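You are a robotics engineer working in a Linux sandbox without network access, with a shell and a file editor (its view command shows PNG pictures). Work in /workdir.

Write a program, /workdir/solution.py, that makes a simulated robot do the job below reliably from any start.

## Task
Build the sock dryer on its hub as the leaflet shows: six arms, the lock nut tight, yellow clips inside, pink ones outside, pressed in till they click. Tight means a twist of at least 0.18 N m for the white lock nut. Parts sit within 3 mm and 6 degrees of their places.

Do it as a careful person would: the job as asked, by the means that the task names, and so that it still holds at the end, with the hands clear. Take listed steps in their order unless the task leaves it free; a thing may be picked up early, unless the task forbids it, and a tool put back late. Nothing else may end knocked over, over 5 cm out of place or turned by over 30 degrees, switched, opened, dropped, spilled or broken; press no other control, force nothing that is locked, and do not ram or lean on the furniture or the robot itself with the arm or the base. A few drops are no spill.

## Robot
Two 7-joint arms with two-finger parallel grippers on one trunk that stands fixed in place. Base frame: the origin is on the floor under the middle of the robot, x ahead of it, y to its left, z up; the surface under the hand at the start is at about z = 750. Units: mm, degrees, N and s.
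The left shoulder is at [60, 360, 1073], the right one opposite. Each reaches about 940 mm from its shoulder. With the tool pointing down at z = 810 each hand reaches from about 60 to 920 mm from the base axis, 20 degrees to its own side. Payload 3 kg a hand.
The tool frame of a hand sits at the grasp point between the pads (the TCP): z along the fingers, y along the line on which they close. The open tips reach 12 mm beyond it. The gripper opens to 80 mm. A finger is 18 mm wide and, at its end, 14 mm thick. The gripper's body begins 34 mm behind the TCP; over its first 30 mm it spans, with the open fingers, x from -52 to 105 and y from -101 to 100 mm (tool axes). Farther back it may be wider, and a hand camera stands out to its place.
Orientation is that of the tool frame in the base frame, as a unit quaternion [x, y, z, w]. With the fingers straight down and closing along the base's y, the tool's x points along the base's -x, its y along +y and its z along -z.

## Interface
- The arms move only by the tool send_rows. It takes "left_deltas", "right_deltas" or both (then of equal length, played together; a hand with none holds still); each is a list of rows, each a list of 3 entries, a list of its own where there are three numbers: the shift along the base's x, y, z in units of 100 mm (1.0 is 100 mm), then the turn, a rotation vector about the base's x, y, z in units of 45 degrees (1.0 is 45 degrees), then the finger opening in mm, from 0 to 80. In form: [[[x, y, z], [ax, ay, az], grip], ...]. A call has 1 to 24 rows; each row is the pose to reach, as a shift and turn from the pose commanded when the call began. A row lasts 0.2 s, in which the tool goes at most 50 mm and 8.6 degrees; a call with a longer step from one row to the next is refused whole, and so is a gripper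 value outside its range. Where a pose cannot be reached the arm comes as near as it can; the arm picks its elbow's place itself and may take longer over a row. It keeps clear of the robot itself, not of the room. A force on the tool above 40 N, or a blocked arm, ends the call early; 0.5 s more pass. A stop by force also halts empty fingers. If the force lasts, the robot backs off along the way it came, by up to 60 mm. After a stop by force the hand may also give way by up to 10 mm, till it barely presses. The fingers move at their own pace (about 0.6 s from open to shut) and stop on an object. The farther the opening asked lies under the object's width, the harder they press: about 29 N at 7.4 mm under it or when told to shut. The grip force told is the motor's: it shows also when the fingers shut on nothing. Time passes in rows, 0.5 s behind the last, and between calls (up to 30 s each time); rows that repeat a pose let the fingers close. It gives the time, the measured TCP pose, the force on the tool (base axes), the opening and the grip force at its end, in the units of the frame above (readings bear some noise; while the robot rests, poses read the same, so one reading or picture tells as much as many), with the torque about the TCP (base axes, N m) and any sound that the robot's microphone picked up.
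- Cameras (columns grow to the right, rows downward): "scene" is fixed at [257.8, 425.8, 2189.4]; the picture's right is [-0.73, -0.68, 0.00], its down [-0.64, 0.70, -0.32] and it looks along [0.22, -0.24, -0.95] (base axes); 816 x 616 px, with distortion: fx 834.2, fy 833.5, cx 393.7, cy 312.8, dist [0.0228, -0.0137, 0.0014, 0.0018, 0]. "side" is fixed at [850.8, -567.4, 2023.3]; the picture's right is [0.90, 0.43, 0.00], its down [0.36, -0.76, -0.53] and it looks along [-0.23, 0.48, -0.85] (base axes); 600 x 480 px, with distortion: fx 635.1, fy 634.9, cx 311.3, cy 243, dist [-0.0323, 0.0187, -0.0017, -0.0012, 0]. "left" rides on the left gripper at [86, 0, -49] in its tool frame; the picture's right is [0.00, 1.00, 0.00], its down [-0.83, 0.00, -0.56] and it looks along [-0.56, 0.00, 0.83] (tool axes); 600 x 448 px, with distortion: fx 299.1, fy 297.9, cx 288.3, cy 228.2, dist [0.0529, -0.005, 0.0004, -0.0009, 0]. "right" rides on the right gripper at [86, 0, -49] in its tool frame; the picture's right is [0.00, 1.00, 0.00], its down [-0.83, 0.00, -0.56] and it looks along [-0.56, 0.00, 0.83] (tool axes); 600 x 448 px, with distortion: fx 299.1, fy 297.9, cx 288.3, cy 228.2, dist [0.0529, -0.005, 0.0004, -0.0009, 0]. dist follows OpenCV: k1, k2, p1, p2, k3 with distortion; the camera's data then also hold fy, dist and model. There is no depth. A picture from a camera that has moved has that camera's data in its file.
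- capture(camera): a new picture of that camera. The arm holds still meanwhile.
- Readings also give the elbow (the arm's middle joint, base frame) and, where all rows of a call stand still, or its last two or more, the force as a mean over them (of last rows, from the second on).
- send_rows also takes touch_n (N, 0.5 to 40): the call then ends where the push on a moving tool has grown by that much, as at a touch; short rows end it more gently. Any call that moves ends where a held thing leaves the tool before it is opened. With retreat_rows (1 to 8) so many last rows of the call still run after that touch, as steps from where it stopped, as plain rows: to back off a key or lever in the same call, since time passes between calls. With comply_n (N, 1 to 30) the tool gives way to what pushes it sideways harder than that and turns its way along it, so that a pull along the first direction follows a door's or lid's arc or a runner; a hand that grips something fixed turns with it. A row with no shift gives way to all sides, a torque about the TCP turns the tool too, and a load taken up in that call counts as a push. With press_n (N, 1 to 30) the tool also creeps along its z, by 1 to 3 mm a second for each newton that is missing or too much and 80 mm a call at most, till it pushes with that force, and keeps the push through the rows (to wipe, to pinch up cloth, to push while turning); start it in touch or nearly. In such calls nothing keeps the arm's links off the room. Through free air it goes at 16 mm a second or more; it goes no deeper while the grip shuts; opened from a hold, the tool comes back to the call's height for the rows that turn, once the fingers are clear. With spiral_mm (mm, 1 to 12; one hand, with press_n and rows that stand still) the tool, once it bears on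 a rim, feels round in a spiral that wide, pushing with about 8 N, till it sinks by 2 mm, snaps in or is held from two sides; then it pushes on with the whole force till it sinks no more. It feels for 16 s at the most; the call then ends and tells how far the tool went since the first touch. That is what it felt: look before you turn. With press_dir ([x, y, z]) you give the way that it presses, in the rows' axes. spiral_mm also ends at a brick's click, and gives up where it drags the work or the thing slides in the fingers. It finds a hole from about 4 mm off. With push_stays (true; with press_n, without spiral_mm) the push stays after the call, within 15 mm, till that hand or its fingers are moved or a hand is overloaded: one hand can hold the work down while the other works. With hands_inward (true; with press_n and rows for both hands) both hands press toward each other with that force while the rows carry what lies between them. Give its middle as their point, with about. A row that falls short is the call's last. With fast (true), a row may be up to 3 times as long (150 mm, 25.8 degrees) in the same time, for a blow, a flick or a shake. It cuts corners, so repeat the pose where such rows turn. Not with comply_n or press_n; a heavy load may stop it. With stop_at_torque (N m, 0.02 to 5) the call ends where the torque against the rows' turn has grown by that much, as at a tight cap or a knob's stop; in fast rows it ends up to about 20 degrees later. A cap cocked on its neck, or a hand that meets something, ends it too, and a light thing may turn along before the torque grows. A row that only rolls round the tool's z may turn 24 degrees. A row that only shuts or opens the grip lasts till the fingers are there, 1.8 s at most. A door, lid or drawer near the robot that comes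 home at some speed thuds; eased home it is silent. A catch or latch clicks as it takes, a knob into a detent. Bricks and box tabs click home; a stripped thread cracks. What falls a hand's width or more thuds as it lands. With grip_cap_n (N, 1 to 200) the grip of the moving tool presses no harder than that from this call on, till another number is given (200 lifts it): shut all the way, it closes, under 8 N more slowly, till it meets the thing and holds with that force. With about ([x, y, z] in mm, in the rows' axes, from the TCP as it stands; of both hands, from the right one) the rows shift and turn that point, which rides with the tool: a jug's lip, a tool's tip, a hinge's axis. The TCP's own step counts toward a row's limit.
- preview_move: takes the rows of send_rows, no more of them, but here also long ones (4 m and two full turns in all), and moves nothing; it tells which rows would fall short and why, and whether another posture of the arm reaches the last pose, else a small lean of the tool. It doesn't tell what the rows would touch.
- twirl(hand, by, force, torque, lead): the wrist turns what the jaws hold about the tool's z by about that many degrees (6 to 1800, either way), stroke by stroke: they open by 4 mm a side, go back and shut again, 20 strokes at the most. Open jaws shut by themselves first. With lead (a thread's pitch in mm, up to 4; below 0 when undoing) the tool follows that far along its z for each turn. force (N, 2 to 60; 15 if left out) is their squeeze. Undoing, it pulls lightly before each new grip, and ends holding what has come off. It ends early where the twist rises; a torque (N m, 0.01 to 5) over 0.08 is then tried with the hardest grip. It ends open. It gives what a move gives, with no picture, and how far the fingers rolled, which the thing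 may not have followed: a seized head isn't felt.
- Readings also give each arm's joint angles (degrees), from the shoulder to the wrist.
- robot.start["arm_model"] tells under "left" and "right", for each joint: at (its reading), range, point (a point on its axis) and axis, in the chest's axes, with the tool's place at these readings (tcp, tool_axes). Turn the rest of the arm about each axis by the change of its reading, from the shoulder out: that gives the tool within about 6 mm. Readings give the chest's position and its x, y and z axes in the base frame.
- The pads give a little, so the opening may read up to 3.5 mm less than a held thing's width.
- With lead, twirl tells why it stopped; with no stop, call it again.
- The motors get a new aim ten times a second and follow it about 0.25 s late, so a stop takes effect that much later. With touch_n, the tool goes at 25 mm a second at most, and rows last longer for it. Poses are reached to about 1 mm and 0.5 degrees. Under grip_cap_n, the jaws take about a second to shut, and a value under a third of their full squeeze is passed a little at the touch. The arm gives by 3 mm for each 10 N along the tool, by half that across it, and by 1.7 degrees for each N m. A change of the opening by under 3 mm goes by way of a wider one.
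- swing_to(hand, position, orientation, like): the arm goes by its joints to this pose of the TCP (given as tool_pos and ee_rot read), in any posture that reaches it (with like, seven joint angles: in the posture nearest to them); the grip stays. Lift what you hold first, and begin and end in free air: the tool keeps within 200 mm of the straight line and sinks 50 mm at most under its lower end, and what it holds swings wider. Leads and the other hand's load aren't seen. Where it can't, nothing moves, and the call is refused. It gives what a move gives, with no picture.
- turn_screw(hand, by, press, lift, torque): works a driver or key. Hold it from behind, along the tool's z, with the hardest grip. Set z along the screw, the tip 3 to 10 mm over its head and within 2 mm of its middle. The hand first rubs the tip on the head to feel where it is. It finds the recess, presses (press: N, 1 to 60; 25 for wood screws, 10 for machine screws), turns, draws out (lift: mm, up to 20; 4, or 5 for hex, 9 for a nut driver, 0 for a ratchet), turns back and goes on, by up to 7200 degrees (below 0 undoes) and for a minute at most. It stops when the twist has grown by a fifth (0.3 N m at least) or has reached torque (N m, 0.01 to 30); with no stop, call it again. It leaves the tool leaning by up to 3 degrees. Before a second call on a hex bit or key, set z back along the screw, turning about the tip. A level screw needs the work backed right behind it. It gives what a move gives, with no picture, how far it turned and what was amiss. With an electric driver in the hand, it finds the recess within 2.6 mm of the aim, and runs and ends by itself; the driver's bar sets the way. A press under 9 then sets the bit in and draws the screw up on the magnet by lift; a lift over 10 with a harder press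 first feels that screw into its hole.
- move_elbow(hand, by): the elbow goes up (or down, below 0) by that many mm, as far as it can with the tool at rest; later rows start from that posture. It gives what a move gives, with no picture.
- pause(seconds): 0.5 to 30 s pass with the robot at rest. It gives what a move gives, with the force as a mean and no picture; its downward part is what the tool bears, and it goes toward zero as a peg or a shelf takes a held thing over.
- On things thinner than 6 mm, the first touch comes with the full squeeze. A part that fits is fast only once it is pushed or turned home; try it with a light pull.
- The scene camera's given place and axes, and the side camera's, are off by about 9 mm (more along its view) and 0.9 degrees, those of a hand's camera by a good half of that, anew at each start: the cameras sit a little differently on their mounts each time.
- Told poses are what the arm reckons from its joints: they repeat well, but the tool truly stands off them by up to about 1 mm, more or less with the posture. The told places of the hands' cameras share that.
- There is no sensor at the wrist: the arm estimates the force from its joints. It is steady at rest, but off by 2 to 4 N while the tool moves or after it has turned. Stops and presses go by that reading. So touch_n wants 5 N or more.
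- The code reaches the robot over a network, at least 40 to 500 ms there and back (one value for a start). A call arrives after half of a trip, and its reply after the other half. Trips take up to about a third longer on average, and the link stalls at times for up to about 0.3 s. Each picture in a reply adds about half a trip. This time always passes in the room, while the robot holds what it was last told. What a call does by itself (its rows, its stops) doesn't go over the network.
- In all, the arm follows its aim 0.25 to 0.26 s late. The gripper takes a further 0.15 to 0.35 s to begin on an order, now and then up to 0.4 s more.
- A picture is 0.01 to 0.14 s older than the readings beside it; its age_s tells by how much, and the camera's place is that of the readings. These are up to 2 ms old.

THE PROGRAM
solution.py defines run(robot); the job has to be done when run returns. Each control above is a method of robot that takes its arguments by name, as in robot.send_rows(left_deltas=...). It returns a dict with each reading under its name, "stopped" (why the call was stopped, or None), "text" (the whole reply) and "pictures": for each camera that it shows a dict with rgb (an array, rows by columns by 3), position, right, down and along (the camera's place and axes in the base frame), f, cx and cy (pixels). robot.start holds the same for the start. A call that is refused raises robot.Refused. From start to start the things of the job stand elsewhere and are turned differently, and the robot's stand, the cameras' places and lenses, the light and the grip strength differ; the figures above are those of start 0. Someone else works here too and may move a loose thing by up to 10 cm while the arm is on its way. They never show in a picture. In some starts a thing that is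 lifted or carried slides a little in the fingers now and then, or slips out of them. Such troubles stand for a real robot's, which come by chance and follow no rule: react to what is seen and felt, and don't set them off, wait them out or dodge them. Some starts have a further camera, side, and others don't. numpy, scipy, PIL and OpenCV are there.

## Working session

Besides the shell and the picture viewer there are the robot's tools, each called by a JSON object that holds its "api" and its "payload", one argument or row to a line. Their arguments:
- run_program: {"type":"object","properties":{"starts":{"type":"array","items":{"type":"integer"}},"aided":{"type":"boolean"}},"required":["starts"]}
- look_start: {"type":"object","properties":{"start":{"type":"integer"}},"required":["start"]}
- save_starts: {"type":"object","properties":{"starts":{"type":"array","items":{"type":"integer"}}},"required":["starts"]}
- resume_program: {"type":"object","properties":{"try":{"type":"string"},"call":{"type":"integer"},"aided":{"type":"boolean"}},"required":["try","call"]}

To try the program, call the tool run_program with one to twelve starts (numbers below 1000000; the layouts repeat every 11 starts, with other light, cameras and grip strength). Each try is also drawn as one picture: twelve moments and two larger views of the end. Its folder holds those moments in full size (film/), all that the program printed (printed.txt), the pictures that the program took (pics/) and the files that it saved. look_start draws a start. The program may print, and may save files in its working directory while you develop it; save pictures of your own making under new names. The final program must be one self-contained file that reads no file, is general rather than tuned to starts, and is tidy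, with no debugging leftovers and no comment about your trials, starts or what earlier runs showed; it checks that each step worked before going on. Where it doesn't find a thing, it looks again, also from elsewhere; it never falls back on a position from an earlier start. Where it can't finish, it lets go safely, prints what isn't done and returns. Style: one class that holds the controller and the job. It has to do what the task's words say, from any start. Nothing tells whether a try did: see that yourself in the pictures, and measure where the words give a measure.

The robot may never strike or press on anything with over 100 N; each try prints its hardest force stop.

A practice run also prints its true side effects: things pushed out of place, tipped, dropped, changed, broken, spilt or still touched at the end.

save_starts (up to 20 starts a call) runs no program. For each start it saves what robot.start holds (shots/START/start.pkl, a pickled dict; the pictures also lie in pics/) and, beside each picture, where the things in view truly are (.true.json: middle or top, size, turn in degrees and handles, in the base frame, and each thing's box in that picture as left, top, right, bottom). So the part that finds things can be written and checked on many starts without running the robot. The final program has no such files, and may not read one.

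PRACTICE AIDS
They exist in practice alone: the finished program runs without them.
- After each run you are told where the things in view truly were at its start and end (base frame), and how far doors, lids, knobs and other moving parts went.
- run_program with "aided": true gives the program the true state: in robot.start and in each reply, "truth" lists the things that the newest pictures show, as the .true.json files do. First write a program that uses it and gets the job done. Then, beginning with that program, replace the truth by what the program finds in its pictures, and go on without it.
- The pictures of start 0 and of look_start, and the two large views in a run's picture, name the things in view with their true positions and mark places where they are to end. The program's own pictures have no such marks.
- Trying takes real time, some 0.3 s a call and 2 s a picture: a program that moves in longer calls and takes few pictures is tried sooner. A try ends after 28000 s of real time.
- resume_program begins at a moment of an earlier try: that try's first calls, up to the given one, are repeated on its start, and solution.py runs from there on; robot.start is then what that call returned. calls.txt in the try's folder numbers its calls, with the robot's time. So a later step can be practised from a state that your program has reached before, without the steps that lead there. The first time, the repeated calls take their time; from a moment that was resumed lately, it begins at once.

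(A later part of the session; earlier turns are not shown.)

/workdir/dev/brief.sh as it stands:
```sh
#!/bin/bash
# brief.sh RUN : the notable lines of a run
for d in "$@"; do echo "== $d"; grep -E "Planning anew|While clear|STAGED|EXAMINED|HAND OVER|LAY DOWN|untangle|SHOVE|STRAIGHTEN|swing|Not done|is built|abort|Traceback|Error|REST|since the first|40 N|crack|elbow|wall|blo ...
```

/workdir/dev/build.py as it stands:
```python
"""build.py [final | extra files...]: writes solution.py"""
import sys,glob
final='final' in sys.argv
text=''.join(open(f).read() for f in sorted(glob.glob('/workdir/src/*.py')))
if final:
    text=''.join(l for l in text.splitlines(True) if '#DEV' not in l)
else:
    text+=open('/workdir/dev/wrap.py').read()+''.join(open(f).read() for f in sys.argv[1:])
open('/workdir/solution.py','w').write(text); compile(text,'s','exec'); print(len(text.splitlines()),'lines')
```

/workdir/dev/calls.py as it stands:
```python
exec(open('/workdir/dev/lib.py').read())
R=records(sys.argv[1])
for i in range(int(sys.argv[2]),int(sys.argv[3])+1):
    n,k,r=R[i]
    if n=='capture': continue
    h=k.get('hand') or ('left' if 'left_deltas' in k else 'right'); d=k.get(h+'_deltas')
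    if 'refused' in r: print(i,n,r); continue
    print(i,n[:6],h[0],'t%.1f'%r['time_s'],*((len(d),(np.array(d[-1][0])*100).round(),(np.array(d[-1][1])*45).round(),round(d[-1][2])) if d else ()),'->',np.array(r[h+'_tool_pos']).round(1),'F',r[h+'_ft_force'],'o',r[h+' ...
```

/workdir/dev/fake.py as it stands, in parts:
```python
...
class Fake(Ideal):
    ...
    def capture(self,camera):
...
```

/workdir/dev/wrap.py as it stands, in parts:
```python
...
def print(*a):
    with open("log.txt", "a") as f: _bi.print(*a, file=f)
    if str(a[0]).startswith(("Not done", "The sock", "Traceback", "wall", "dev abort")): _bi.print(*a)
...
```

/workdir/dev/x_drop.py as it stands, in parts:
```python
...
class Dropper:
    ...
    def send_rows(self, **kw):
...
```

```bash
cd /workdir && python3 - <<'E'
import cv2,numpy as np
f=['06_93s','07_105s','08_119s','09_141s']
ims=[cv2.imread(f'runs/042_start95/film/{x}.png') for x in f]
print(ims[0].shape)
ims=[cv2.resize(i,None,fx=800/i.shape[1],fy=800/i.shape[1]) for i in ims]
cv2.imwrite('v/a.png',np.vstack([np.hstack(ims[:2]),np.hstack(ims[2:])]))
E
python3 dev/calls.py runs/042_start95 42 80 | cut -c1-200
```

```text
(400, 640, 3)
42 send_r l t103.1 4 [-23.  26. -78.] [-2. -1. -5.] 0 -> [220.9 206.4 801.7] F [-1.7, -0.9, 0.3] o 13.3 J [ 34   4  11 164  -5  45   0] 
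43 send_r l t105.4 9 [ 105. -102.   85.] [ 0. -0. 19.] 0 -> [244.4 180.9 880.1] F [-3.3, 1.9, -3.2] o 13.3 J [ 34  -6  11 157   0  65  -2] 
44 send_r l t106.8 4 [-24.  26. -79.] [-1. -1. -5.] 0 -> [219.1 208.1 802.5] F [-2.5, 0.1, 0.2] o 13.3 J [ 33   4  11 165  -5  45  -1] 
45 send_r l t108.8 9 [ 105. -102.   85.] [ 0. -0. 19.] 0 -> [245.  180.7 881.1] F [-4.8, 1.1, 0.8] o 13.3 J [ 33  -6  12 157   1  65  -1] 
46 send_r l t110.2 4 [-25.  27. -80.] [-1. -1. -6.] 0 -> [220.8 206.3 801.1] F [-0.3, 0.8, -0.5] o 13.3 J [ 33   4  12 164  -6  45   0] 
47 send_r l t112.2 9 [ 105. -102.   85.] [ 0. -0. 19.] 0 -> [244.3 179.8 880.5] F [-6.3, 3.4, -0.8] o 13.4 J [ 32  -6  13 157   1  65  -2] 
48 send_r l t113.7 4 [-24.  28. -80.] [-2. -2. -6.] 0 -> [220.5 207.1 801.4] F [-3.5, 0.9, 4.3] o 13.3 J [ 32   4  13 165  -6  45   0] 
49 send_r l t115.7 9 [ 105. -102.   85.] [ 0. -0. 19.] 0 -> [243.6 181.  878.7] F [-5.1, 2.6, -0.8] o 13.3 J [ 31  -6  14 157   1  64  -2] 
50 send_r l t117.1 4 [-23.  26. -78.] [-1. -1. -4.] 0 -> [221.4 206.2 801.5] F [-2.0, 0.9, 0.9] o 13.3 J [ 31   4  14 164  -6  46   0] 
51 send_r l t119.1 9 [ 105. -102.   85.] [ 0. -0. 19.] 0 -> [244.3 180.8 879.7] F [-4.2, 3.6, -1.0] o 13.3 J [ 31  -6  14 157   1  65  -2] 
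52 send_r l t120.5 4 [-24.  27. -79.] [-1. -1. -5.] 0 -> [220.8 206.6 801.1] F [-1.8, 1.1, -1.1] o 13.3 J [ 30   4  14 164  -6  45   0] 
53 send_r l t122.5 9 [ 105. -102.   85.] [ 0. -0. 19.] 0 -> [244.3 180.1 879.7] F [-5.6, 2.8, -0.6] o 13.4 J [ 30  -6  15 157   2  66  -2] 
54 send_r l t124.0 4 [-24.  27. -79.] [-2. -2. -6.] 0 -> [221.3 207.1 802.1] F [0.2, 3.2, 6.2] o 13.3 J [ 29   4  15 165  -6  45   0] 
55 send_r l t125.9 9 [ 105. -102.   85.] [ 0. -0. 19.] 0 -> [245.3 179.9 881. ] F [-10.0, 5.5, 1.7] o 13.4 J [ 29  -6  16 157   1  65  -2] 
56 send_r l t127.4 4 [-25.  27. -80.] [-2. -2. -5.] 0 -> [220.7 206.7 801. ] F [-5.2, 4.5, 10.0] o 13.3 J [ 28   4  16 164  -6  45   0] 
57 send_r l t129.3 9 [ 105. -102.   85.] [ 0. -0. 19.] 0 -> [243.6 181.4 878.3] F [-6.1, 3.5, 2.0] o 13.3 J [ 28  -6  17 158   1  64  -2] 
58 send_r l t130.8 4 [-23.  26. -77.] [-1. -1. -4.] 0 -> [221.1 206.1 801.6] F [-1.1, 1.0, 5.5] o 13.3 J [ 28   4  17 164  -6  46   0] 
59 send_r l t132.7 9 [ 105. -102.   85.] [ 0. -0. 19.] 0 -> [244.7 181.2 880. ] F [-5.2, 3.3, -0.6] o 13.3 J [ 28  -6  17 157   1  65  -2] 
60 send_r l t134.1 4 [-25.  26. -79.] [-2. -1. -5.] 0 -> [220.4 206.3 801.2] F [-2.7, 2.3, 6.0] o 13.3 J [ 27   4  17 164  -6  45   0] 
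61 send_r l t136.1 9 [ 105. -102.   85.] [ 0. -0. 19.] 0 -> [243.5 181.1 878.9] F [-6.0, 4.7, 0.6] o 13.3 J [ 27  -6  18 157   1  64  -2] 
62 send_r l t137.5 4 [-23.  26. -78.] [-2. -1. -4.] 0 -> [221.  206.9 800.7] F [-2.9, 1.6, 0.2] o 13.3 J [ 27   4  18 164  -6  45   0] 
63 send_r l t139.5 9 [ 105. -102.   85.] [ 0. -0. 19.] 0 -> [243.5 180.9 878.9] F [-6.5, 4.1, 0.6] o 13.3 J [ 27  -6  18 157   1  65  -2] 
64 send_r l t140.9 4 [-23.  26. -78.] [-2. -1. -5.] 0 -> [220.7 206.7 800.8] F [-3.5, 0.9, 4.9] o 13.3 J [ 26   5  18 164  -7  45   1] 
65 send_r l t142.9 9 [ 105. -102.   85.] [ 0. -0. 19.] 0 -> [243.7 180.6 879.7] F [-5.7, 2.4, -1.1] o 13.3 J [ 26  -6  19 157   1  65  -2] 
66 send_r l t144.3 4 [-24.  27. -79.] [-2. -1. -5.] 0 -> [220.8 207.1 800.5] F [-1.8, 1.3, 0.4] o 13.3 J [ 26   4  19 164  -6  45   0] 
67 send_r l t146.6 9 [ 105. -102.   85.] [ 0. -0. 19.] 0 -> [243.5 181.3 879. ] F [-4.6, 3.1, -2.6] o 13.3 J [ 26  -6  19 157   1  64  -3] 
68 send_r l t148.1 4 [-23.  26. -78.] [-1. -1. -5.] 0 -> [218.8 207.7 801.9] F [-2.7, 0.6, 4.1] o 13.3 J [ 25   4  19 165  -6  45   0] 
69 send_r l t150.0 9 [ 105. -102.   85.] [ 0. -0. 19.] 0 -> [245.6 179.2 881.6] F [-11.7, 7.8, 10.2] o 13.4 J [ 25  -6  20 156   2  66  -1] 
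70 send_r l t151.5 4 [-25.  28. -81.] [-3. -2. -7.] 0 -> [221.1 206.5 801.4] F [-2.7, 0.0, 3.4] o 13.3 J [ 24   4  20 165  -6  44   0] 
71 send_r l t153.4 9 [ 105. -102.   85.] [ 0. -0. 19.] 0 -> [245.1 179.9 880.3] F [-13.0, 7.6, 5.1] o 13.4 J [ 24  -6  20 157   2  65  -2] 
72 send_r l t155.0 4 [-25.  27. -79.] [-1. -2. -6.] 0 -> [220.5 206.2 802.1] F [-4.0, 1.1, 6.0] o 13.3 J [ 24   4  21 165  -7  45   1] 
73 send_r l t157.0 9 [ 105. -102.   85.] [ 0. -0. 19.] 0 -> [243.2 180.4 879.2] F [-5.2, 3.2, -2.3] o 13.3 J [ 24  -6  21 157   2  64  -2] 
74 send_r l t158.5 4 [-23.  27. -78.] [-1. -1. -5.] 0 -> [222.1 206.5 801.8] F [-3.1, -0.7, 3.4] o 13.3 J [ 23   4  21 164  -7  45   0] 
75 send_r l t160.8 8 [-10.  14.  -3.] [ 0. -0.  0.] 0 -> [211.3 220.1 798.5] F [-0.4, 0.2, 5.2] o 13.3 J [ 23   3  21 167  -7  43   0] 
76 send_r l t162.1 9 [ -0.   0. -29.] [-0. -0. -0.] 0 -> [211.  221.9 795. ] F [-1.1, 0.8, -1.0] o 13.3 J [ 22   4  21 167  -8  42   0] 
77 send_r l t163.4 2 [0. 0. 0.] [ 0. -0. -0.] 26 -> [211.4 221.1 795.2] F [-1.0, 1.4, -0.8] o 26.4 J [ 22   4  21 167  -8  43   1] 
78 send_r l t164.7 3 [-0.  0. 36.] [ 0. -0. -0.] 26 -> [210.9 221.  831.8] F [0.3, 0.1, -3.5] o 26.4 J [ 24  -6  22 168  -1  51  -4] 
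79 send_r l t170.2 24 [ 45. 184. 312.] [-12. -22.  40.] 26 -> [ 256.   405.2 1143.4] F [-0.2, -2.3, -3.1] o 26.4 J [ -1 -63  -5 155  -7  97 -13] 
80 send_r l t171.7 4 [13. 54. 87.] [-2. -8. 10.] 26 -> [ 269.5  459.4 1230.2] F [0.9, -3.2, -2.6] o 26.4 J [ -6 -60 -10 141  -9  99 -12] 
```

View /workdir/v/a.png

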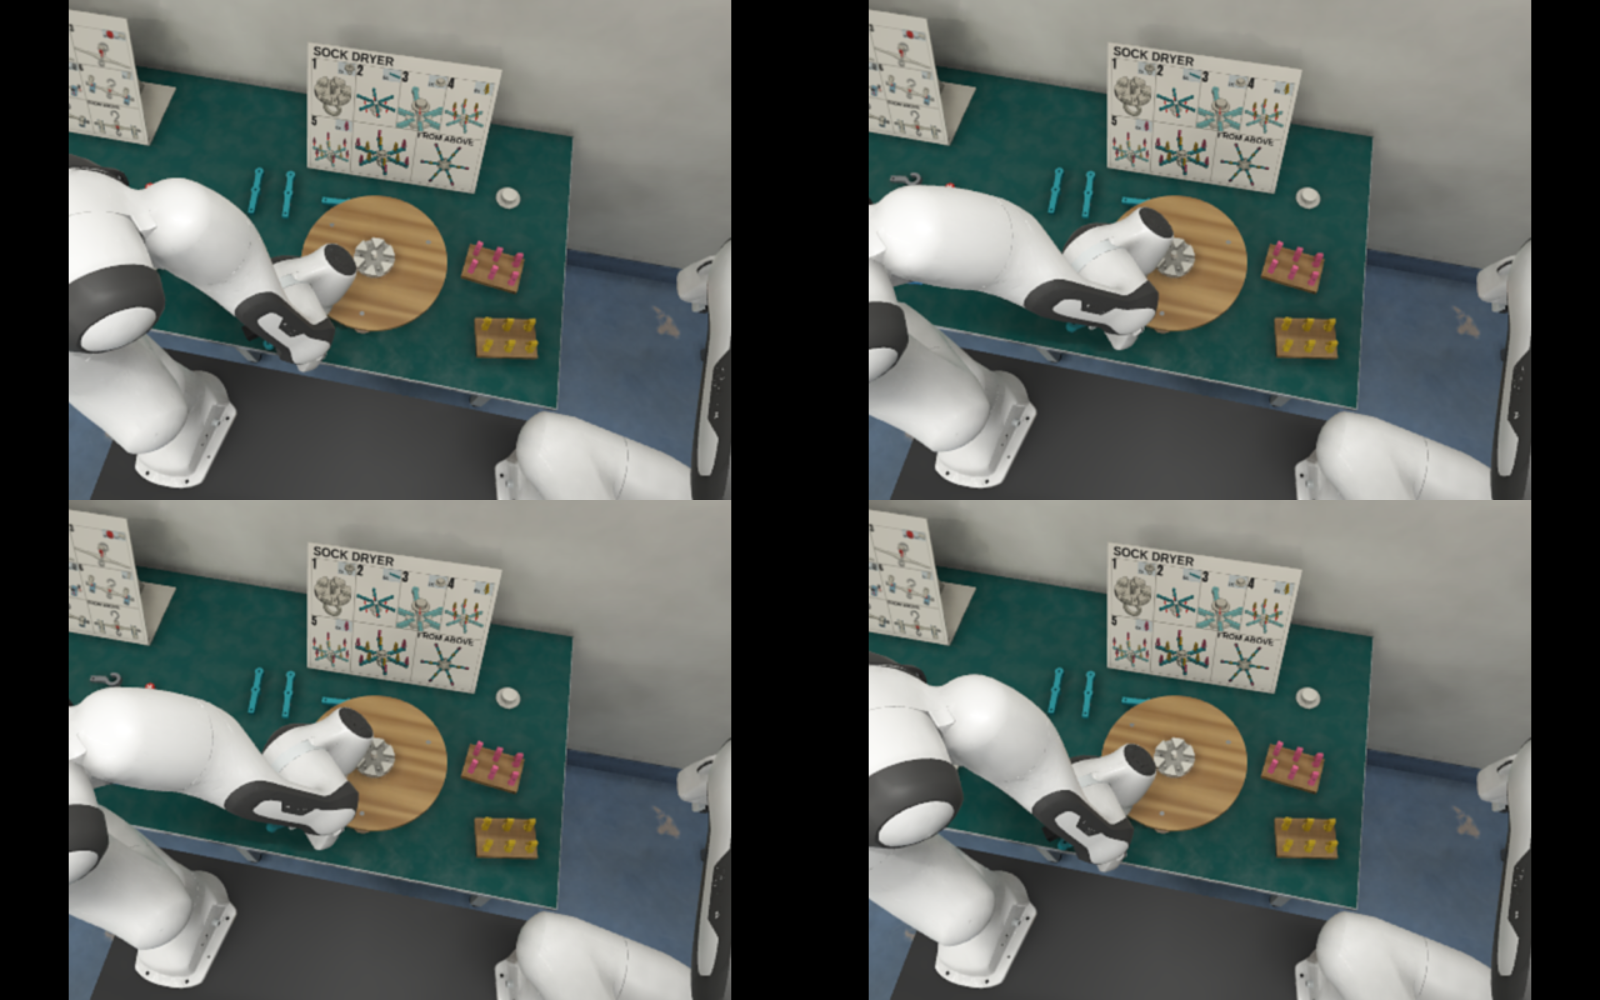

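```bash
cd /workdir && cat dev/mkstate.py dev/mkmid.py; cat > /tmp/look.py <<'E'
import numpy as np, cv2
def run(robot):
    for c in ("left","scene"):
        p=robot.capture(camera=c)["pictures"][c]
        cv2.imwrite(f"look_{c}.png",np.asarray(p["rgb"])[:,:,::-1])
    robot.send_rows(left_deltas=[[[0,0,0.3*k],[0,0,0],0] for k in (1,2,3,4)])
    p=robot.capture(camera="left")["pictures"]["left"]
    cv2.imwrite("look_up.png",np.asarray(p["rgb"])[:,:,::-1])
E
cp /tmp/look.py solution.py; W=170 bash dev/brief.sh runs/042_start92 | head -50;  bash dev/brief.sh runs/042_start9[346-9] runs/042_start10?
```

```text
"""mkstate.py RUN CALL: writes dev/x_go.py, which goes on from that checkpoint"""
import sys
S={int(l.split()[0]):l.split()[1] for l in open(sys.argv[1]+'/states.txt')}
open('/workdir/dev/x_go.py','w').write('''
def _run(robot):
    job = _load(%r, robot); job.reading = {**job.reading, **robot.start}
    job.build()
'''%S[int(sys.argv[2])])
"""mkmid.py RUN CALL: like mkstate, for a moment between checkpoints (replays up to it)"""
exec(open('/workdir/dev/lib.py').read())
run,call=sys.argv[1],int(sys.argv[2])
S={int(l.split()[0]):l.split()[1] for l in open(run+'/states.txt')}
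rob=Replay(run,call); rob.count=max(c for c in S if c<=call); job=_load(S[rob.count],rob); SockDryerJob.checkpoint=lambda s:None
try: job.step()
except End: pass
open('/workdir/dev/x_go.py','w').write('''
def _run(robot):
    job = _load(%r, robot); job.reading = {**job.reading, **robot.start}
    %s
    job.build()
'''%(_dump(job),sys.argv[3] if len(sys.argv)>3 else 'pass'))
== runs/042_start92
[22 58s] elbow left [[27.0, 27.0, 0.0, 100.0, -0.0, 54.0, -3.0], [75.0, 44.0, -60.0, 98.0, 42.0, 64.0, -27.0]] [ 59.13 125.19  46.78]
Planning anew: the arm is not where it was seen.
[40 95s] EXAMINED arm [602. 209. 758.] [602.2  209.98 750.08   0.09  -0.03 100.74] score 0.8 0.8
Planning anew: the arm slipped out of the left hand.
[65 150s] EXAMINED arm [540. 436. 758.] [540.79 436.4  750.24   0.01  -0.11  13.11] score 0.87 0.87
Planning anew: the arm slipped out of the left hand.
[77 176s] EXAMINED arm [538. 436. 758.] [539.4  436.05 750.26  -0.51  -0.23  12.85] score 0.8 0.81
[146 329s]   to REST [610. 154.] cost 128
[176 579s] STRAIGHTEN [672. 138.] [-2.32  4.01 -0.01  0.   -0.    2.36]
[183 599s] STRAIGHTEN [672. 138.] [-3.32  5.08 -0.02  0.   -0.    3.  ]
[189 613s] STRAIGHTEN [672. 138.] [-4.15  5.63 -0.02  0.   -0.    3.51]
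[195 626s] STRAIGHTEN [672. 138.] [-5.15  6.63 -0.03  0.   -0.    4.19]
[201 640s] STRAIGHTEN [672. 138.] [-6.33  7.49 -0.03  0.   -0.    4.82]
[207 653s] STRAIGHTEN [672. 138.] [-6.08  7.83 -0.03  0.   -0.    5.04]
[213 667s] STRAIGHTEN [672. 138.] [-6.23  7.98 -0.03  0.   -0.    4.89]
[219 680s] STRAIGHTEN [672. 138.] [-6.44  7.91 -0.03  0.   -0.    4.93]
[225 693s] STRAIGHTEN [672. 138.] [-6.31  8.24 -0.03  0.   -0.    4.94]
[231 706s] STRAIGHTEN [672. 138.] [-6.07  7.87 -0.03  0.   -0.    4.77]
[237 720s] STRAIGHTEN [672. 138.] [-6.02  7.93 -0.03  0.   -0.    5.09]
[243 733s] STRAIGHTEN [672. 138.] [-5.78  7.98 -0.03  0.   -0.    4.85]
[249 746s] STRAIGHTEN [672. 138.] [-5.98  8.05 -0.03  0.01 -0.    4.76]
[255 760s] STRAIGHTEN [672. 138.] [-6.07  8.32 -0.03  0.01 -0.    5.  ]
[261 774s] STRAIGHTEN [672. 138.] [-6.33  8.   -0.03  0.01 -0.    4.83]
[267 786s] STRAIGHTEN [672. 138.] [-6.37  8.55 -0.03  0.01 -0.    4.97]
[273 800s] STRAIGHTEN [672. 138.] [-6.71  8.26 -0.03  0.01 -0.    4.87]
[279 813s] STRAIGHTEN [672. 138.] [-5.89  8.09 -0.03  0.01 -0.    5.01]
[285 826s] STRAIGHTEN [672. 138.] [-5.95  7.56 -0.03  0.01 -0.    4.86]
[291 840s] STRAIGHTEN [672. 138.] [-6.07  7.36 -0.03  0.01 -0.    4.68]
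[297 853s] STRAIGHTEN [672. 138.] [-5.68  7.85 -0.03  0.01 -0.    4.84]
[303 866s] STRAIGHTEN [672. 138.] [-6.01  8.08 -0.03  0.01  0.    4.9 ]
[309 878s] STRAIGHTEN [672. 138.] [-5.83  8.08 -0.03  0.01  0.    4.85]
[315 891s] STRAIGHTEN [672. 138.] [-5.97  8.09 -0.03  0.01  0.    5.01]
    [384] send_rows:  | the right tool went since the first touch: [0.4, 0.7, -0.4]
    [391] send_rows:  | the right tool went since the first touch: [0.3, -1.2, 0.0]
    [398] send_rows:  | the right tool went since the first touch: [0.2, -1.6, 0.0]
Planning anew: the yellow clip did not go into its place.
    [417] send_rows:  | the right tool went since the first touch: [-0.6, -0.3, -0.1]
    [424] send_rows:  | the right tool went since the first touch: [-0.5, -0.3, -0.1]
    [431] send_rows:  | the right tool went since the first touch: [-0.5, -0.6, 0.0]
Planning anew: the yellow clip did not go into its place.
    [439] send_rows:  | the right tool went since the first touch: [-0.8, 0.2, -0.1]
    [446] send_rows: stopped in row 3 (right hand): it sank and bears again, or is held from two sides | the right tool went since the first touch: [-3.8, 1.8, -15.3]
Planning anew: the yellow clip did not go into its place.
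[476 1279s]   to REST [ 586. -173.] cost 119
Planning anew: the yellow clip did not go into its place.
[553 1399s]   to REST [ 586. -173.] cost 111
Planning anew: the yellow clip did not go into its place.
[628 1509s] LAY DOWN yellow clip [540. 438. 831.] -229.99
[640 1531s] EXAMINED yellow clip [569. 478. 762.] [560.71 451.9  757.   -90.16  12.69 -11.47] score 0.65 0.65
== runs/042_start93
Planning anew: the arm is not where it was seen.
[50 126s] EXAMINED arm [430. 193. 758.] [430.35 191.26 750.05   0.64  -0.74 -99.69] score 0.8 0.8
[118 279s]   to REST [ 500. -100.] cost 178
[149 530s] STRAIGHTEN [617. -15.] [ 0.02 -2.05  0.   -0.   -0.   -2.13]
[155 546s] STRAIGHTEN [ 694. -140.] [ 0.74 -1.93  0.    0.   -0.   -1.93]
[162 567s] STRAIGHTEN [693. -55.] [-0.18 -2.15 -0.    0.   -0.   -2.  ]
[168 582s] STRAIGHTEN [546. -60.] [ 0.05 -1.91  0.   -0.   -0.   -1.72]
[174 599s] STRAIGHTEN [ 622. -185.] [ 0.41 -1.58  0.    0.   -0.   -1.55]
[180 614s] STRAIGHTEN [ 548. -144.] [ 0.52 -1.01  0.   -0.   -0.   -1.11]
The sock dryer is built.
wall 1363 cpu 98
== runs/042_start94
Planning anew: the arm is not where it was seen.
[64 161s] elbow left [[-26.0, -59.0, -0.0, 142.0, 0.0, 97.0, -25.0], [33.0, -72.0, -26.0, 139.0, -26.0, 109.0, 16.0]] [   8.96 -276.22   64.46]
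[67 169s] EXAMINED arm [428. 196. 758.] [428.15 197.65 749.89  -0.11  -0.22 118.85] score 0.83 0.83
    [91] send_rows: stopped in row 2 (left hand): the force on the tool passed its limit at 40 N (the readings are from after the stop) | 
[124 311s]   to REST [690. -50.] cost 113
[155 540s] STRAIGHTEN [567.  35.] [ 0.47 -1.44  0.    0.   -0.   -1.33]
[161 555s] STRAIGHTEN [568.  35.] [ 0.79 -1.54  0.    0.   -0.   -1.61]
[167 569s] STRAIGHTEN [497.  -8.] [ 0.14 -1.47  0.    0.   -0.   -1.28]
[173 585s] STRAIGHTEN [570.  35.] [ 0.79 -1.61  0.   -0.   -0.   -1.99]
The sock dryer is built.
wall 1350 cpu 89
== runs/042_start96
[22 58s] elbow right [[21.0, 31.0, 0.0, 93.0, 0.0, 56.0, -9.0], [63.0, 45.0, -54.0, 91.0, 39.0, 65.0, -31.0]] [  41.25 -115.58   39.42]
[70 168s] elbow left [[-25.0, -59.0, -0.0, 141.0, 0.0, 97.0, -25.0], [22.0, -67.0, -22.0, 140.0, -21.0, 104.0, 7.0]] [  27.23 -223.77   42.99]
    [88] send_rows: stopped in row 11 (right hand): the force on the tool passed its limit at 40 N (the readings are from after the stop) | 
Planning anew: the right hand did not get through: stopped in row 11 (right hand): the force on the tool passed its limit at 40 N (the readings are fr
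    [90] send_rows: stopped in row 9 (right hand): the held thing left the tool | heard: thud
Planning anew: the arm slipped out of the right hand.
[99 234s] EXAMINED arm [598. 115. 762.] [589.69 115.   760.42 -79.73  49.98 -50.08] score 0.79 0.79
[103 259s] HAND OVER arm to right site (-24, 0, 11.7) [0. 1. 0.] lean 12 cost 33 174 [ 0.04 -0.45 -0.89] [-0.52  0.75 -0.41]
[128 336s]   to REST [660.   4.] cost 268
[128 336s] untangle left [-71.7 -69.5 121.4 104.9  18.3  39.2 -89.6]
Planning anew: the arm sits in the fingers otherwise than planned.
[132 349s]   to REST [660.   4.] cost 88
[160 424s]   to REST [ 600. -100.] cost 146
Planning anew: the lock nut is not yet tight.
[195 660s] STRAIGHTEN [720. -15.] [ 0.17 -1.63  0.    0.   -0.   -1.52]
[201 673s] STRAIGHTEN [ 647. -143.] [-0.51 -1.37  0.   -0.   -0.   -1.33]
    [303] send_rows: stopped in row 3 (right hand): it sank and bears again, or is held from two sides | the right tool went since the first touch: [-
[326 926s] EXAMINED pink clip [ 806. -297.  793.] [ 806.86 -296.16  765.86    0.06   -0.03    4.37] score 0.72 0.72
The sock dryer is built.
wall 1472 cpu 115
== runs/042_start97
    [35] send_rows: stopped in row 14 (left hand): the held thing left the tool | 
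Planning anew: the arm slipped out of the left hand.
[44 106s] EXAMINED arm [517. 134. 758.] [516.4  134.37 766.03  81.98 160.17   0.68] score 0.87 0.87
[49 133s] HAND OVER arm to right site (-24, 0, 11.7) [0. 1. 0.] lean 24 cost 17 218 [-0.07 -0.98 -0.19] [-0.07  0.98 -0.19]
[53 150s] elbow right [[9.0, -4.0, 0.0, 142.0, 86.0, 78.0, -117.0], [93.0, -28.0, -79.0, 144.0, 70.0, 54.0, -112.0]] [-29.04 141.54  35.7 ]
[60 164s] elbow left [[-25.0, -59.0, 0.0, 142.0, -0.0, 97.0, -25.0], [-67.0, -65.0, 20.0, 140.0, 18.0, 103.0, -54.0]] [-129.79  147.46   32.24]
[62 171s] elbow right [[27.0, 31.0, -0.0, 107.0, -37.0, 35.0, -92.0], [82.0, 54.0, -60.0, 107.0, 40.0, 35.0, -141.0]] [  97.43 -162.23   77.44]
[128 313s]   to REST [ 560. -154.] cost 171
Planning anew: the arm sits in the fingers otherwise than planned.
[130 315s]   to REST [500. -50.] cost 78
Planning anew: the arm sits in the fingers otherwise than planned.
[134 323s]   to REST [ 680. -154.] cost 96
[160 382s]   to REST [ 560. -154.] cost 104
[190 603s] STRAIGHTEN [692.  -5.] [ 0.05 -1.44 -0.   -0.    0.   -1.45]
[196 616s] STRAIGHTEN [693.  -7.] [ 0.07 -1.69 -0.   -0.    0.   -1.86]
[202 628s] STRAIGHTEN [546.  -8.] [-0.07 -1.26  0.    0.   -0.   -1.11]
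The sock dryer is built.
wall 1404 cpu 129
== runs/042_start98
[22 57s] elbow right [[27.0, 26.0, 0.0, 100.0, -0.0, 53.0, -3.0], [75.0, 43.0, -59.0, 98.0, 41.0, 63.0, -27.0]] [  58.59 -123.63   44.75]
[45 109s] elbow right [[-25.0, -58.0, 0.0, 142.0, -0.0, 97.0, -25.0], [21.0, -67.0, -22.0, 140.0, -21.0, 104.0, 6.0]] [ 27.49 217.87  39.58]
[115 266s]   to REST [610.  53.] cost 180
Planning anew: the pink clip sits in the fingers otherwise than planned.
The sock dryer is built.
wall 1204 cpu 85
== runs/042_start99
Planning anew: the arm is not where it was seen.
[114 242s] EXAMINED arm [838. 181. 758.] [838.5  179.75 749.93  -0.48   0.12 -87.68] score 0.8 0.8
[119 268s]   to REST [609. 204.] cost 198
[146 326s]   to REST [549. 100.] cost 131
Planning anew: the lock nut sits in the fingers otherwise than planned.
[160 353s]   to REST [549. 100.] cost 81
Planning anew: the lock nut sits in the fingers otherwise than planned.
[173 375s]   to REST [549. 100.] cost 81
Planning anew: the lock nut sits in the fingers otherwise than planned.
[188 399s]   to REST [549. 100.] cost 81
Planning anew: the lock nut sits in the fingers otherwise than planned.
[203 423s]   to REST [549. 100.] cost 81
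Planning anew: the lock nut sits in the fingers otherwise than planned.
[218 448s]   to REST [549. 100.] cost 81
Planning anew: the lock nut sits in the fingers otherwise than planned.
[233 472s]   to REST [549. 100.] cost 81
Planning anew: the lock nut sits in the fingers otherwise than planned.
[248 496s]   to REST [549. 100.] cost 81
Planning anew: the lock nut sits in the fingers otherwise than planned.
[261 518s]   to REST [549. 100.] cost 82
Planning anew: the lock nut sits in the fingers otherwise than planned.
The sock dryer is built.
wall 1531 cpu 130
== runs/042_start100
[106 202s] elbow left [[-25.0, -59.0, 0.0, 142.0, 0.0, 97.0, -25.0], [21.0, -67.0, -22.0, 140.0, -21.0, 104.0, 6.0]] [  27.8  -217.81   39.93]
[129 420s] elbow right [[46.0, 21.0, 0.0, 92.0, -14.0, 82.0, -41.0], [102.0, 54.0, -82.0, 90.0, 35.0, 90.0, -73.0]] [ 107.67 -139.31   90.89]
Planning anew: the fingers met something on their way in.
    [270] send_rows: stopped in row 3 (right hand): it sank and bears again, or is held from two sides | the right tool went since the first touch: [0
[290 709s] STRAIGHTEN [594.  10.] [-0.18 -1.31 -0.    0.    0.   -1.09]
The sock dryer is built.
wall 1128 cpu 70
== runs/042_start101
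[27 72s] untangle right [ 128.    28.6 -116.1  145.6   32.7   52.7   17.4]
[92 218s] SHOVE arm left [838.  85. 750.  -0.   0. -25.] -> [842. 112. 750.  -0.   0. -64.] [783.  86. 771. -25.  14.  62.] 66 18
[107 274s] EXAMINED arm [844.  97. 758.] [844.56  96.62 749.52   0.21  -0.37 -78.04] score 0.89 0.89
[147 546s] STRAIGHTEN [ 672. -135.] [-0.44 -1.55  0.   -0.   -0.   -1.8 ]
[153 560s] STRAIGHTEN [ 670. -135.] [-0.69 -1.72  0.   -0.   -0.   -2.08]
[159 574s] STRAIGHTEN [671.  35.] [ 0.37 -1.17  0.   -0.   -0.   -1.38]
The sock dryer is built.
wall 1333 cpu 92
== runs/042_start102
Planning anew: the arm is not where it was seen.
[100 197s] elbow left [[-25.0, -59.0, 0.0, 142.0, 0.0, 97.0, -25.0], [23.0, -68.0, -23.0, 140.0, -22.0, 105.0, 8.0]] [  25.09 -230.     44.63]
[122 238s] EXAMINED arm [602. 328. 758.] [ 600.11  328.02  749.93   -0.29    0.02 -175.06] score 0.84 0.84
[311 743s] STRAIGHTEN [ 744. -141.] [-0.05 -2.27  0.    0.   -0.   -1.53]
[318 759s] STRAIGHTEN [669. -15.] [-0.25 -1.38  0.    0.   -0.   -0.88]
[324 773s] STRAIGHTEN [596. -58.] [-0.01 -1.62 -0.    0.    0.   -0.87]
[330 786s] STRAIGHTEN [597. -56.] [-0.01  1.08  0.   -0.   -0.    0.73]
[336 798s] STRAIGHTEN [597. -56.] [-0.01  0.92 -0.   -0.    0.    0.62]
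The sock dryer is built.
wall 1212 cpu 84
== runs/042_start103
[22 62s] elbow left [[27.0, 27.0, -0.0, 100.0, 0.0, 54.0, -3.0], [74.0, 43.0, -59.0, 97.0, 41.0, 64.0, -27.0]] [ 57.17 123.33  45.82]
Planning anew: the arm sits in the fingers otherwise than planned.
Planning anew: the arm is not where it was seen.
[92 214s] EXAMINED arm [718. 236. 758.] [718.5  236.33 750.53  -0.54  -0.33  36.64] score 0.85 0.85
[120 289s] elbow left [[-25.0, -59.0, 0.0, 142.0, -0.0, 97.0, -25.0], [14.0, -65.0, -19.0, 140.0, -18.0, 102.0, 1.0]] [  34.34 -184.6    30.35]
[125 302s]   to REST [610. 154.] cost 128
Planning anew: the lock nut sits in the fingers otherwise than planned.
[138 328s]   to REST [611. -54.] cost 82
[168 558s] STRAIGHTEN [595.  89.] [-0.2  -2.04  0.   -0.   -0.   -2.14]
[175 578s] STRAIGHTEN [674. -35.] [ 0.28 -2.18  0.    0.   -0.   -2.04]
[181 593s] STRAIGHTEN [742.  95.] [ 0.04 -1.74  0.   -0.   -0.   -2.02]
[202 647s] elbow left [[50.0, 43.0, -0.0, 92.0, -15.0, 39.0, -120.0], [15.0, 55.0, 46.0, 88.0, -58.0, 54.0, -98.0]] [-89.13 -76.89  40.66]
[266 772s] STRAIGHTEN [673. -34.] [ 0.4  -1.81  0.    0.   -0.   -1.51]
Planning anew: the fingers met something on their way in.
[356 970s] STRAIGHTEN [744.  10.] [-0.03 -1.5   0.    0.   -0.   -1.02]
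[362 982s] STRAIGHTEN [743.  94.] [-0.   -0.98 -0.    0.    0.   -0.66]
The sock dryer is built.
wall 1434 cpu 98
```

{"api": "resume_program", "payload": {
  "try": "042_start95",
  "call": 37
}}

```text
start 95: the program ran to its end; ended at 97 s after 4 calls; force stops 1, the hardest at 40 N; side effects: dryer arm0 is still touched; picture: runs/043_start95/film.png
truly, at the start (base frame, mm): teal dryer arm middle [226.0, 202.0, 758.0], turned 129.0 degrees; teal dryer arm middle [371.0, 269.0, 758.0], turned -73.0 degrees; teal dryer arm middle [326.0, 410.0, 758.0], turned 45.0 degrees; teal dryer arm middle [576.0, 295.0, 758.0], turned 9.0 degrees; teal dryer arm middle [580.0, 147.0, 758.0], turned -85.0 degrees; teal dryer arm middle [569.0, 375.0, 758.0], turned 7.0 degrees; yellow swivel clip middle [291.0, -217.0, 788.0], turned -5.0 degrees; yellow swivel clip middle [299.0, -262.0, 788.0], turned 6.0 degrees; yellow swivel clip middle [306.0, -306.0, 788.0], turned 17.0 degrees; yellow swivel clip middle [337.0, -210.0, 788.0], turned -2.0 degrees; yellow swivel clip middle [344.0, -254.0, 788.0], turned 9.0 degrees; yellow swivel clip middle [352.0, -299.0, 788.0], turned 20.0 degrees; pink swivel clip middle [461.0, -166.0, 788.0], turned -22.0 degrees; pink swivel clip middle [456.0, -211.0, 788.0], turned -11.0 degrees; pink swivel clip middle [450.0, -255.0, 788.0], turned 0.0 degrees; pink swivel clip middle [507.0, -171.0, 788.0], turned -19.0 degrees
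truly, at the end (base frame, mm): teal dryer arm middle [251.0, 175.0, 980.0], turned 134.0 degrees; teal dryer arm middle [371.0, 269.0, 758.0], turned -73.0 degrees; teal dryer arm middle [326.0, 410.0, 758.0], turned 45.0 degrees; teal dryer arm middle [576.0, 295.0, 758.0], turned 9.0 degrees; teal dryer arm middle [569.0, 375.0, 758.0], turned 7.0 degrees; yellow swivel clip middle [291.0, -217.0, 788.0], turned -5.0 degrees; yellow swivel clip middle [299.0, -262.0, 788.0], turned 6.0 degrees; yellow swivel clip middle [306.0, -306.0, 788.0], turned 17.0 degrees; yellow swivel clip middle [337.0, -210.0, 788.0], turned -2.0 degrees; yellow swivel clip middle [344.0, -254.0, 788.0], turned 9.0 degrees; yellow swivel clip middle [352.0, -299.0, 788.0], turned 20.0 degrees; pink swivel clip middle [461.0, -166.0, 788.0], turned -22.0 degrees; pink swivel clip middle [456.0, -211.0, 788.0], turned -11.0 degrees; pink swivel clip middle [450.0, -255.0, 788.0], turned 0.0 degrees; pink swivel clip middle [507.0, -171.0, 788.0], turned -19.0 degrees; pink swivel clip middle [501.0, -216.0, 788.0], turned -8.0 degrees
```

```bash
cd /workdir && python3 dev/build.py final && python3 - <<'E'
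import cv2,numpy as np
ims=[cv2.imread(f'runs/043_start95/look_{x}.png') for x in ('left','up')]
cv2.imwrite('v/a.png',np.hstack(ims))
E
cat dev/show.py; grep -n -B3 -A12 "PICK arm" runs/042_start92/log.txt | cut -c1-170 | sed -n 1,130p
```

```text
2052 lines
"""show.py cols scale RUN:CALL ... -> v/a.png"""
exec(open('/workdir/dev/lib.py').read())
ims=[]; cache={}
for a in sys.argv[3:]:
    run,i=a.split(':'); R=cache.setdefault(run,None) or records('runs/'+run); cache[run]=R
    p=list(decode(R[int(i)][2])['pictures'].values())[0]['rgb']; ims.append(label(cv2.resize(p[:,:,::-1],(600,448)),a))
mont(ims,int(sys.argv[1]),'v/a.png',float(sys.argv[2]))
21-[28 68s]    found arm [718. 237. 750.  -0.  -0.  37.] d 423
22-[28 68s]    found arm [833. 383. 750.  -0.  -0. 106.] d 537
23-[30 72s] jig [669.94  50.12 828.     0.     0.    30.05] leaflet [825.43  57.68 750.     0.    -0.    -8.01]
24:[30 72s] PICK arm left [521. 192. 750.  -0.  -0.  88.] site (26, 0, 11.7) [0. 1. 0.] lean 24 twist 0 cost 35
25-[32 80s]    again arm [521. 192. 750.  -0.  -0.  88.] score 0.0 view 1.0 col 0.0 d 125 moved [0. 0.]
26-[32 80s]   hover [ 0.  0.  0.  0. -0.  0.] d 304.78 known False
27-Planning anew: the arm is not where it was seen.
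28-[34 83s] look [521. 191. 750.] [1, 0, 0, 0]
29-[34 83s]    found arm [602. 210. 750.  -0.  -0. 101.] d 390
30-[40 95s] EXAMINED arm [602. 209. 758.] [602.2  209.98 750.08   0.09  -0.03 100.74] score 0.8 0.8
31:[40 95s] PICK arm left [602. 210. 750.   0.  -0. 101.] site (26, 0, 11.7) [0. 1. 0.] lean 24 twist 0 cost 54
32-[42 104s]   hover [ 0.17  0.16 -0.07 -0.03  0.   -0.06] d 152.48 known True
33-[43 108s]   grip 13.4 21.8 [-1.1 -1.4  1.3] [-0.27 -0.35  0.4  -0.11 -0.04  0.13]
34-[44 110s]   to seat [671. 135.] cost 55
35-[46 113s]   load [-1.35 -0.07  0.45 -0.07 -0.32 -0.03] score 0.7 merit 0.7 0.7
36-[46 113s]   hub [ 0.7   0.1  -0.14] score 0.77 view 0.3
37-[48 115s]   load [-0.27 -0.01  0.15 -0.   -0.05  0.01] score 0.7 merit 0.7 0.7
38-[48 115s]   hub [-0.03 -0.37 -0.34] score 0.68 view 0.07
39-    [49] send_rows: stopped in row 12 (left hand): the force on the tool changed by as much as was asked | 
40-[49 119s]   insert [ 0.44 -0.13  2.16] F [-2.7  3.7  1. ] 
41-[52 121s]   seen arm [ 0.06 -1.13  0.   -1.9 ] score 0.44 view 0.93 col 0.97
42:[52 121s] PICK arm left [541. 438. 750.   0.   0.  13.] site (-24, 0, 11.7) [0. 1. 0.] lean 12 twist 0 cost 7
43-[54 127s]   hover [ 0.13 -0.19  0.03 -0.05  0.    0.25] d 143.16 known True
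44-[55 131s]   grip 13.4 22.1 [-0.3  1.6 -0.9] [-0.37  1.   -0.87 -0.03 -0.23  0.08]
45-Planning anew: the arm slipped out of the left hand.
46-[58 134s] look [533. 436. 750.] [1, 0, 0, 0]
47-[58 134s]    found arm [541. 436. 750.  -0.  -0.  13.] d 342
48-[65 150s] EXAMINED arm [540. 436. 758.] [540.79 436.4  750.24   0.01  -0.11  13.11] score 0.87 0.87
49:[65 150s] PICK arm left [541. 436. 750.   0.  -0.  13.] site (-24, 0, 11.7) [0. 1. 0.] lean 12 twist 0 cost 7
50-[67 157s]   hover [ 0.06  0.46  0.01  0.01  0.   -0.04] d 143.22 known True
51-[68 161s]   grip 13.4 22.1 [ 0.  -1.   1.7] [-0.38 -0.2  -0.26 -0.09 -0.33  0.08]
52-Planning anew: the arm slipped out of the left hand.
53-[71 165s] look [533. 435. 750.] [1, 0, 0, 0]
54-[71 165s]    found arm [539. 436. 750.   0.   0.  13.] d 341
55-[77 176s] EXAMINED arm [538. 436. 758.] [539.4  436.05 750.26  -0.51  -0.23  12.85] score 0.8 0.81
56:[77 176s] PICK arm left [539. 436. 750.  -1.  -0.  13.] site (-24, 0, 11.7) [0. 1. 0.] lean 12 twist 0 cost 7
57-[80 188s]   hover [ 0.21  0.11  0.04 -0.01  0.    0.06] d 143.07 known True
58-[81 191s]   grip 13.4 21.8 [ 0.5 -1.1  0.4] [-0.35  0.55  0.14  0.12 -0.14 -0.07]
59-[82 193s]   to seat [745.  92.] cost 8
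60-[84 197s]   load [-0.28  0.09 -0.39 -0.01 -0.74  0.17] score 0.7 merit 0.69 0.69
61-[84 197s]   hub [ 0.55 -0.05 -0.48] score 0.76 view 0.89
62-[86 198s]   load [ 0.53  0.02 -0.64 -0.07 -0.18  0.14] score 0.78 merit 0.78 0.78
63-[86 198s]   hub [ 0.52 -0.13 -0.45] score 0.71 view 0.83
64-[87 202s]   insert [0.5  0.2  0.75] F [-3.9 -0.1  6.3] 
65-[90 205s]   seen arm [-0.01 -0.86  0.   -0.61] score 0.86 view 0.87 col 0.96
66:[90 205s] PICK arm left [541. 327. 750.   0.  -0. -43.] site (-24, 0, 11.7) [0. 1. 0.] lean 12 twist 0 cost 7
67-[92 210s]   hover [-0.56  0.15 -0.12 -0.03 -0.    0.12] d 142.63 known True
68-[93 214s]   grip 13.4 22.1 [0. 1. 0.] [-0.62 -0.37 -0.72 -0.32  0.09 -0.05]
69-[94 216s]   to seat [669. -35.] cost 7
70-[96 220s]   load [ 0.62  0.02  0.06 -0.06 -1.73  0.24] score 0.81 merit 0.69 0.78
71-[96 220s]   hub [ 0.33 -0.3  -0.35] score 0.65 view 0.86
72-[98 221s]   load [ 0.    0.01 -0.05 -0.02 -0.01  0.01] score 0.82 merit 0.79 0.79
73-[98 221s]   hub [-0.16 -0.61 -0.41] score 0.68 view 0.82
74-[99 225s]   insert [ 0.8  -0.76  0.54] F [-4.8  2.3  9.1] 
75-[102 228s]   seen arm [ 0.07 -0.01  0.   -0.97] score 0.83 view 0.9 col 0.96
76:[102 228s] PICK arm left [719. 237. 750.  -0.  -0.  37.] site (26, 0, 11.7) [0. 1. 0.] lean 12 twist 0 cost 44
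77-[104 233s]   hover [-0.26 -0.45  0.05 -0.    0.   -0.02] d 150.89 known True
78-[105 237s]   grip 13.4 21.6 [-0.3  0.1 -0.4] [ 0.57  0.69  0.21 -0.22 -0.05  0.05]
79-[106 239s]   to seat [597.  93.] cost 48
80-[108 244s]   SWUNG? [-2.62  0.06  2.05 -0.11  2.78  0.18] 0.34 0.38 against 0.44 0.44
81-[108 244s]   load [-1.64  0.01 -3.   -0.1  -4.77  0.46] score 0.44 merit 0.39 0.44
82-[108 244s]   hub [ 0.15 -0.26 -1.98] score 0.71 view 0.02
83-[110 247s]   load [-1.75  0.04  0.25  0.05  0.9   0.42] score 0.61 merit 0.46 0.61
84-[110 247s]   hub [-0.16 -0.61 -1.41] score 0.0 view 0.0
85-[111 251s]   insert [-0.22 -0.07 -0.46] F [-0.2  0.5  6.6] 
86-[114 254s]   seen arm [ 0.87 -1.12  0.   -1.19] score 0.82 view 1.0 col 0.96
87:[114 254s] PICK arm left [833. 382. 750.  -0.  -0. 106.] site (-24, 0, 11.7) [0. 1. 0.] lean 0 twist 0 cost 4
88-[116 258s]   hover [ 0.32  0.16  0.    0.    0.   -0.01] d 112.63 known True
89-[117 262s]   grip 13.4 22.0 [-0.9  0.2  0.2] [ 0.39  0.17  0.22  0.05 -0.32  0.27]
90-[118 263s]   to seat [596.   9.] cost 8
91-[120 268s]   load [-0.56  0.14 -0.48 -0.01  0.04  0.16] score 0.7 merit 0.63 0.69
92-[120 268s]   hub [-0.68  0.19 -0.15] score 0.76 view 0.05
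93-[122 270s]   load [ 0.02  0.04 -0.06 -0.05 -0.01 -0.02] score 0.71 merit 0.71 0.71
94-[122 270s]   hub [-0.16 -0.61 -1.41] score 0.0 view 0.02
95-[123 274s]   insert [0.23 0.03 0.03] F [ 0.3 -2.   4.6] 
96-[126 277s]   seen arm [ 0.01 -1.17 -0.   -1.05] score 0.84 view 1.0 col 0.96
97:[126 277s] PICK arm left [ 697.  387.  750.    0.    0. -163.] site (-24, 0, 11.7) [0. 1. 0.] lean 0 twist 0 cost 9
98-[129 285s]   hover [-0.04  0.37 -0.   -0.   -0.    0.06] d 144.81 known True
99-[130 289s]   grip 13.4 21.9 [-0.9 -1.1 -0.7] [-0.17 -0.53  0.12 -0.45 -0.07 -0.16]
100-[131 290s]   to seat [743.   6.] cost 14
101-[133 296s]   load [-0.52  0.23 -0.05  0.05 -0.42  0.08] score 0.57 merit 0.57 0.57
102-[133 296s]   hub [-0.32 -0.22  0.21] score 0.65 view 0.62
103-[135 298s]   load [ 0.23  0.02 -0.13 -0.01 -0.01  0.06] score 0.69 merit 0.68 0.68
104-[135 298s]   hub [-0.85 -0.4   0.21] score 0.6 view 0.55
105-[136 302s]   insert [ 1.23 -0.49 -0.21] F [3.7 0.9 4.8] 
106-[139 305s]   seen arm [-0.54 -1.03 -0.   -1.44] score 0.78 view 0.99 col 0.94
107-[141 308s]   hub [-0.05  0.1   0.11] score 0.71 view 0.52
108-[141 308s]   yaw -0.58
109-[141 308s]   seen arm [ 0.14 -0.37 -0.   -0.68] score 0.76 view 0.93 col 0.95
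```

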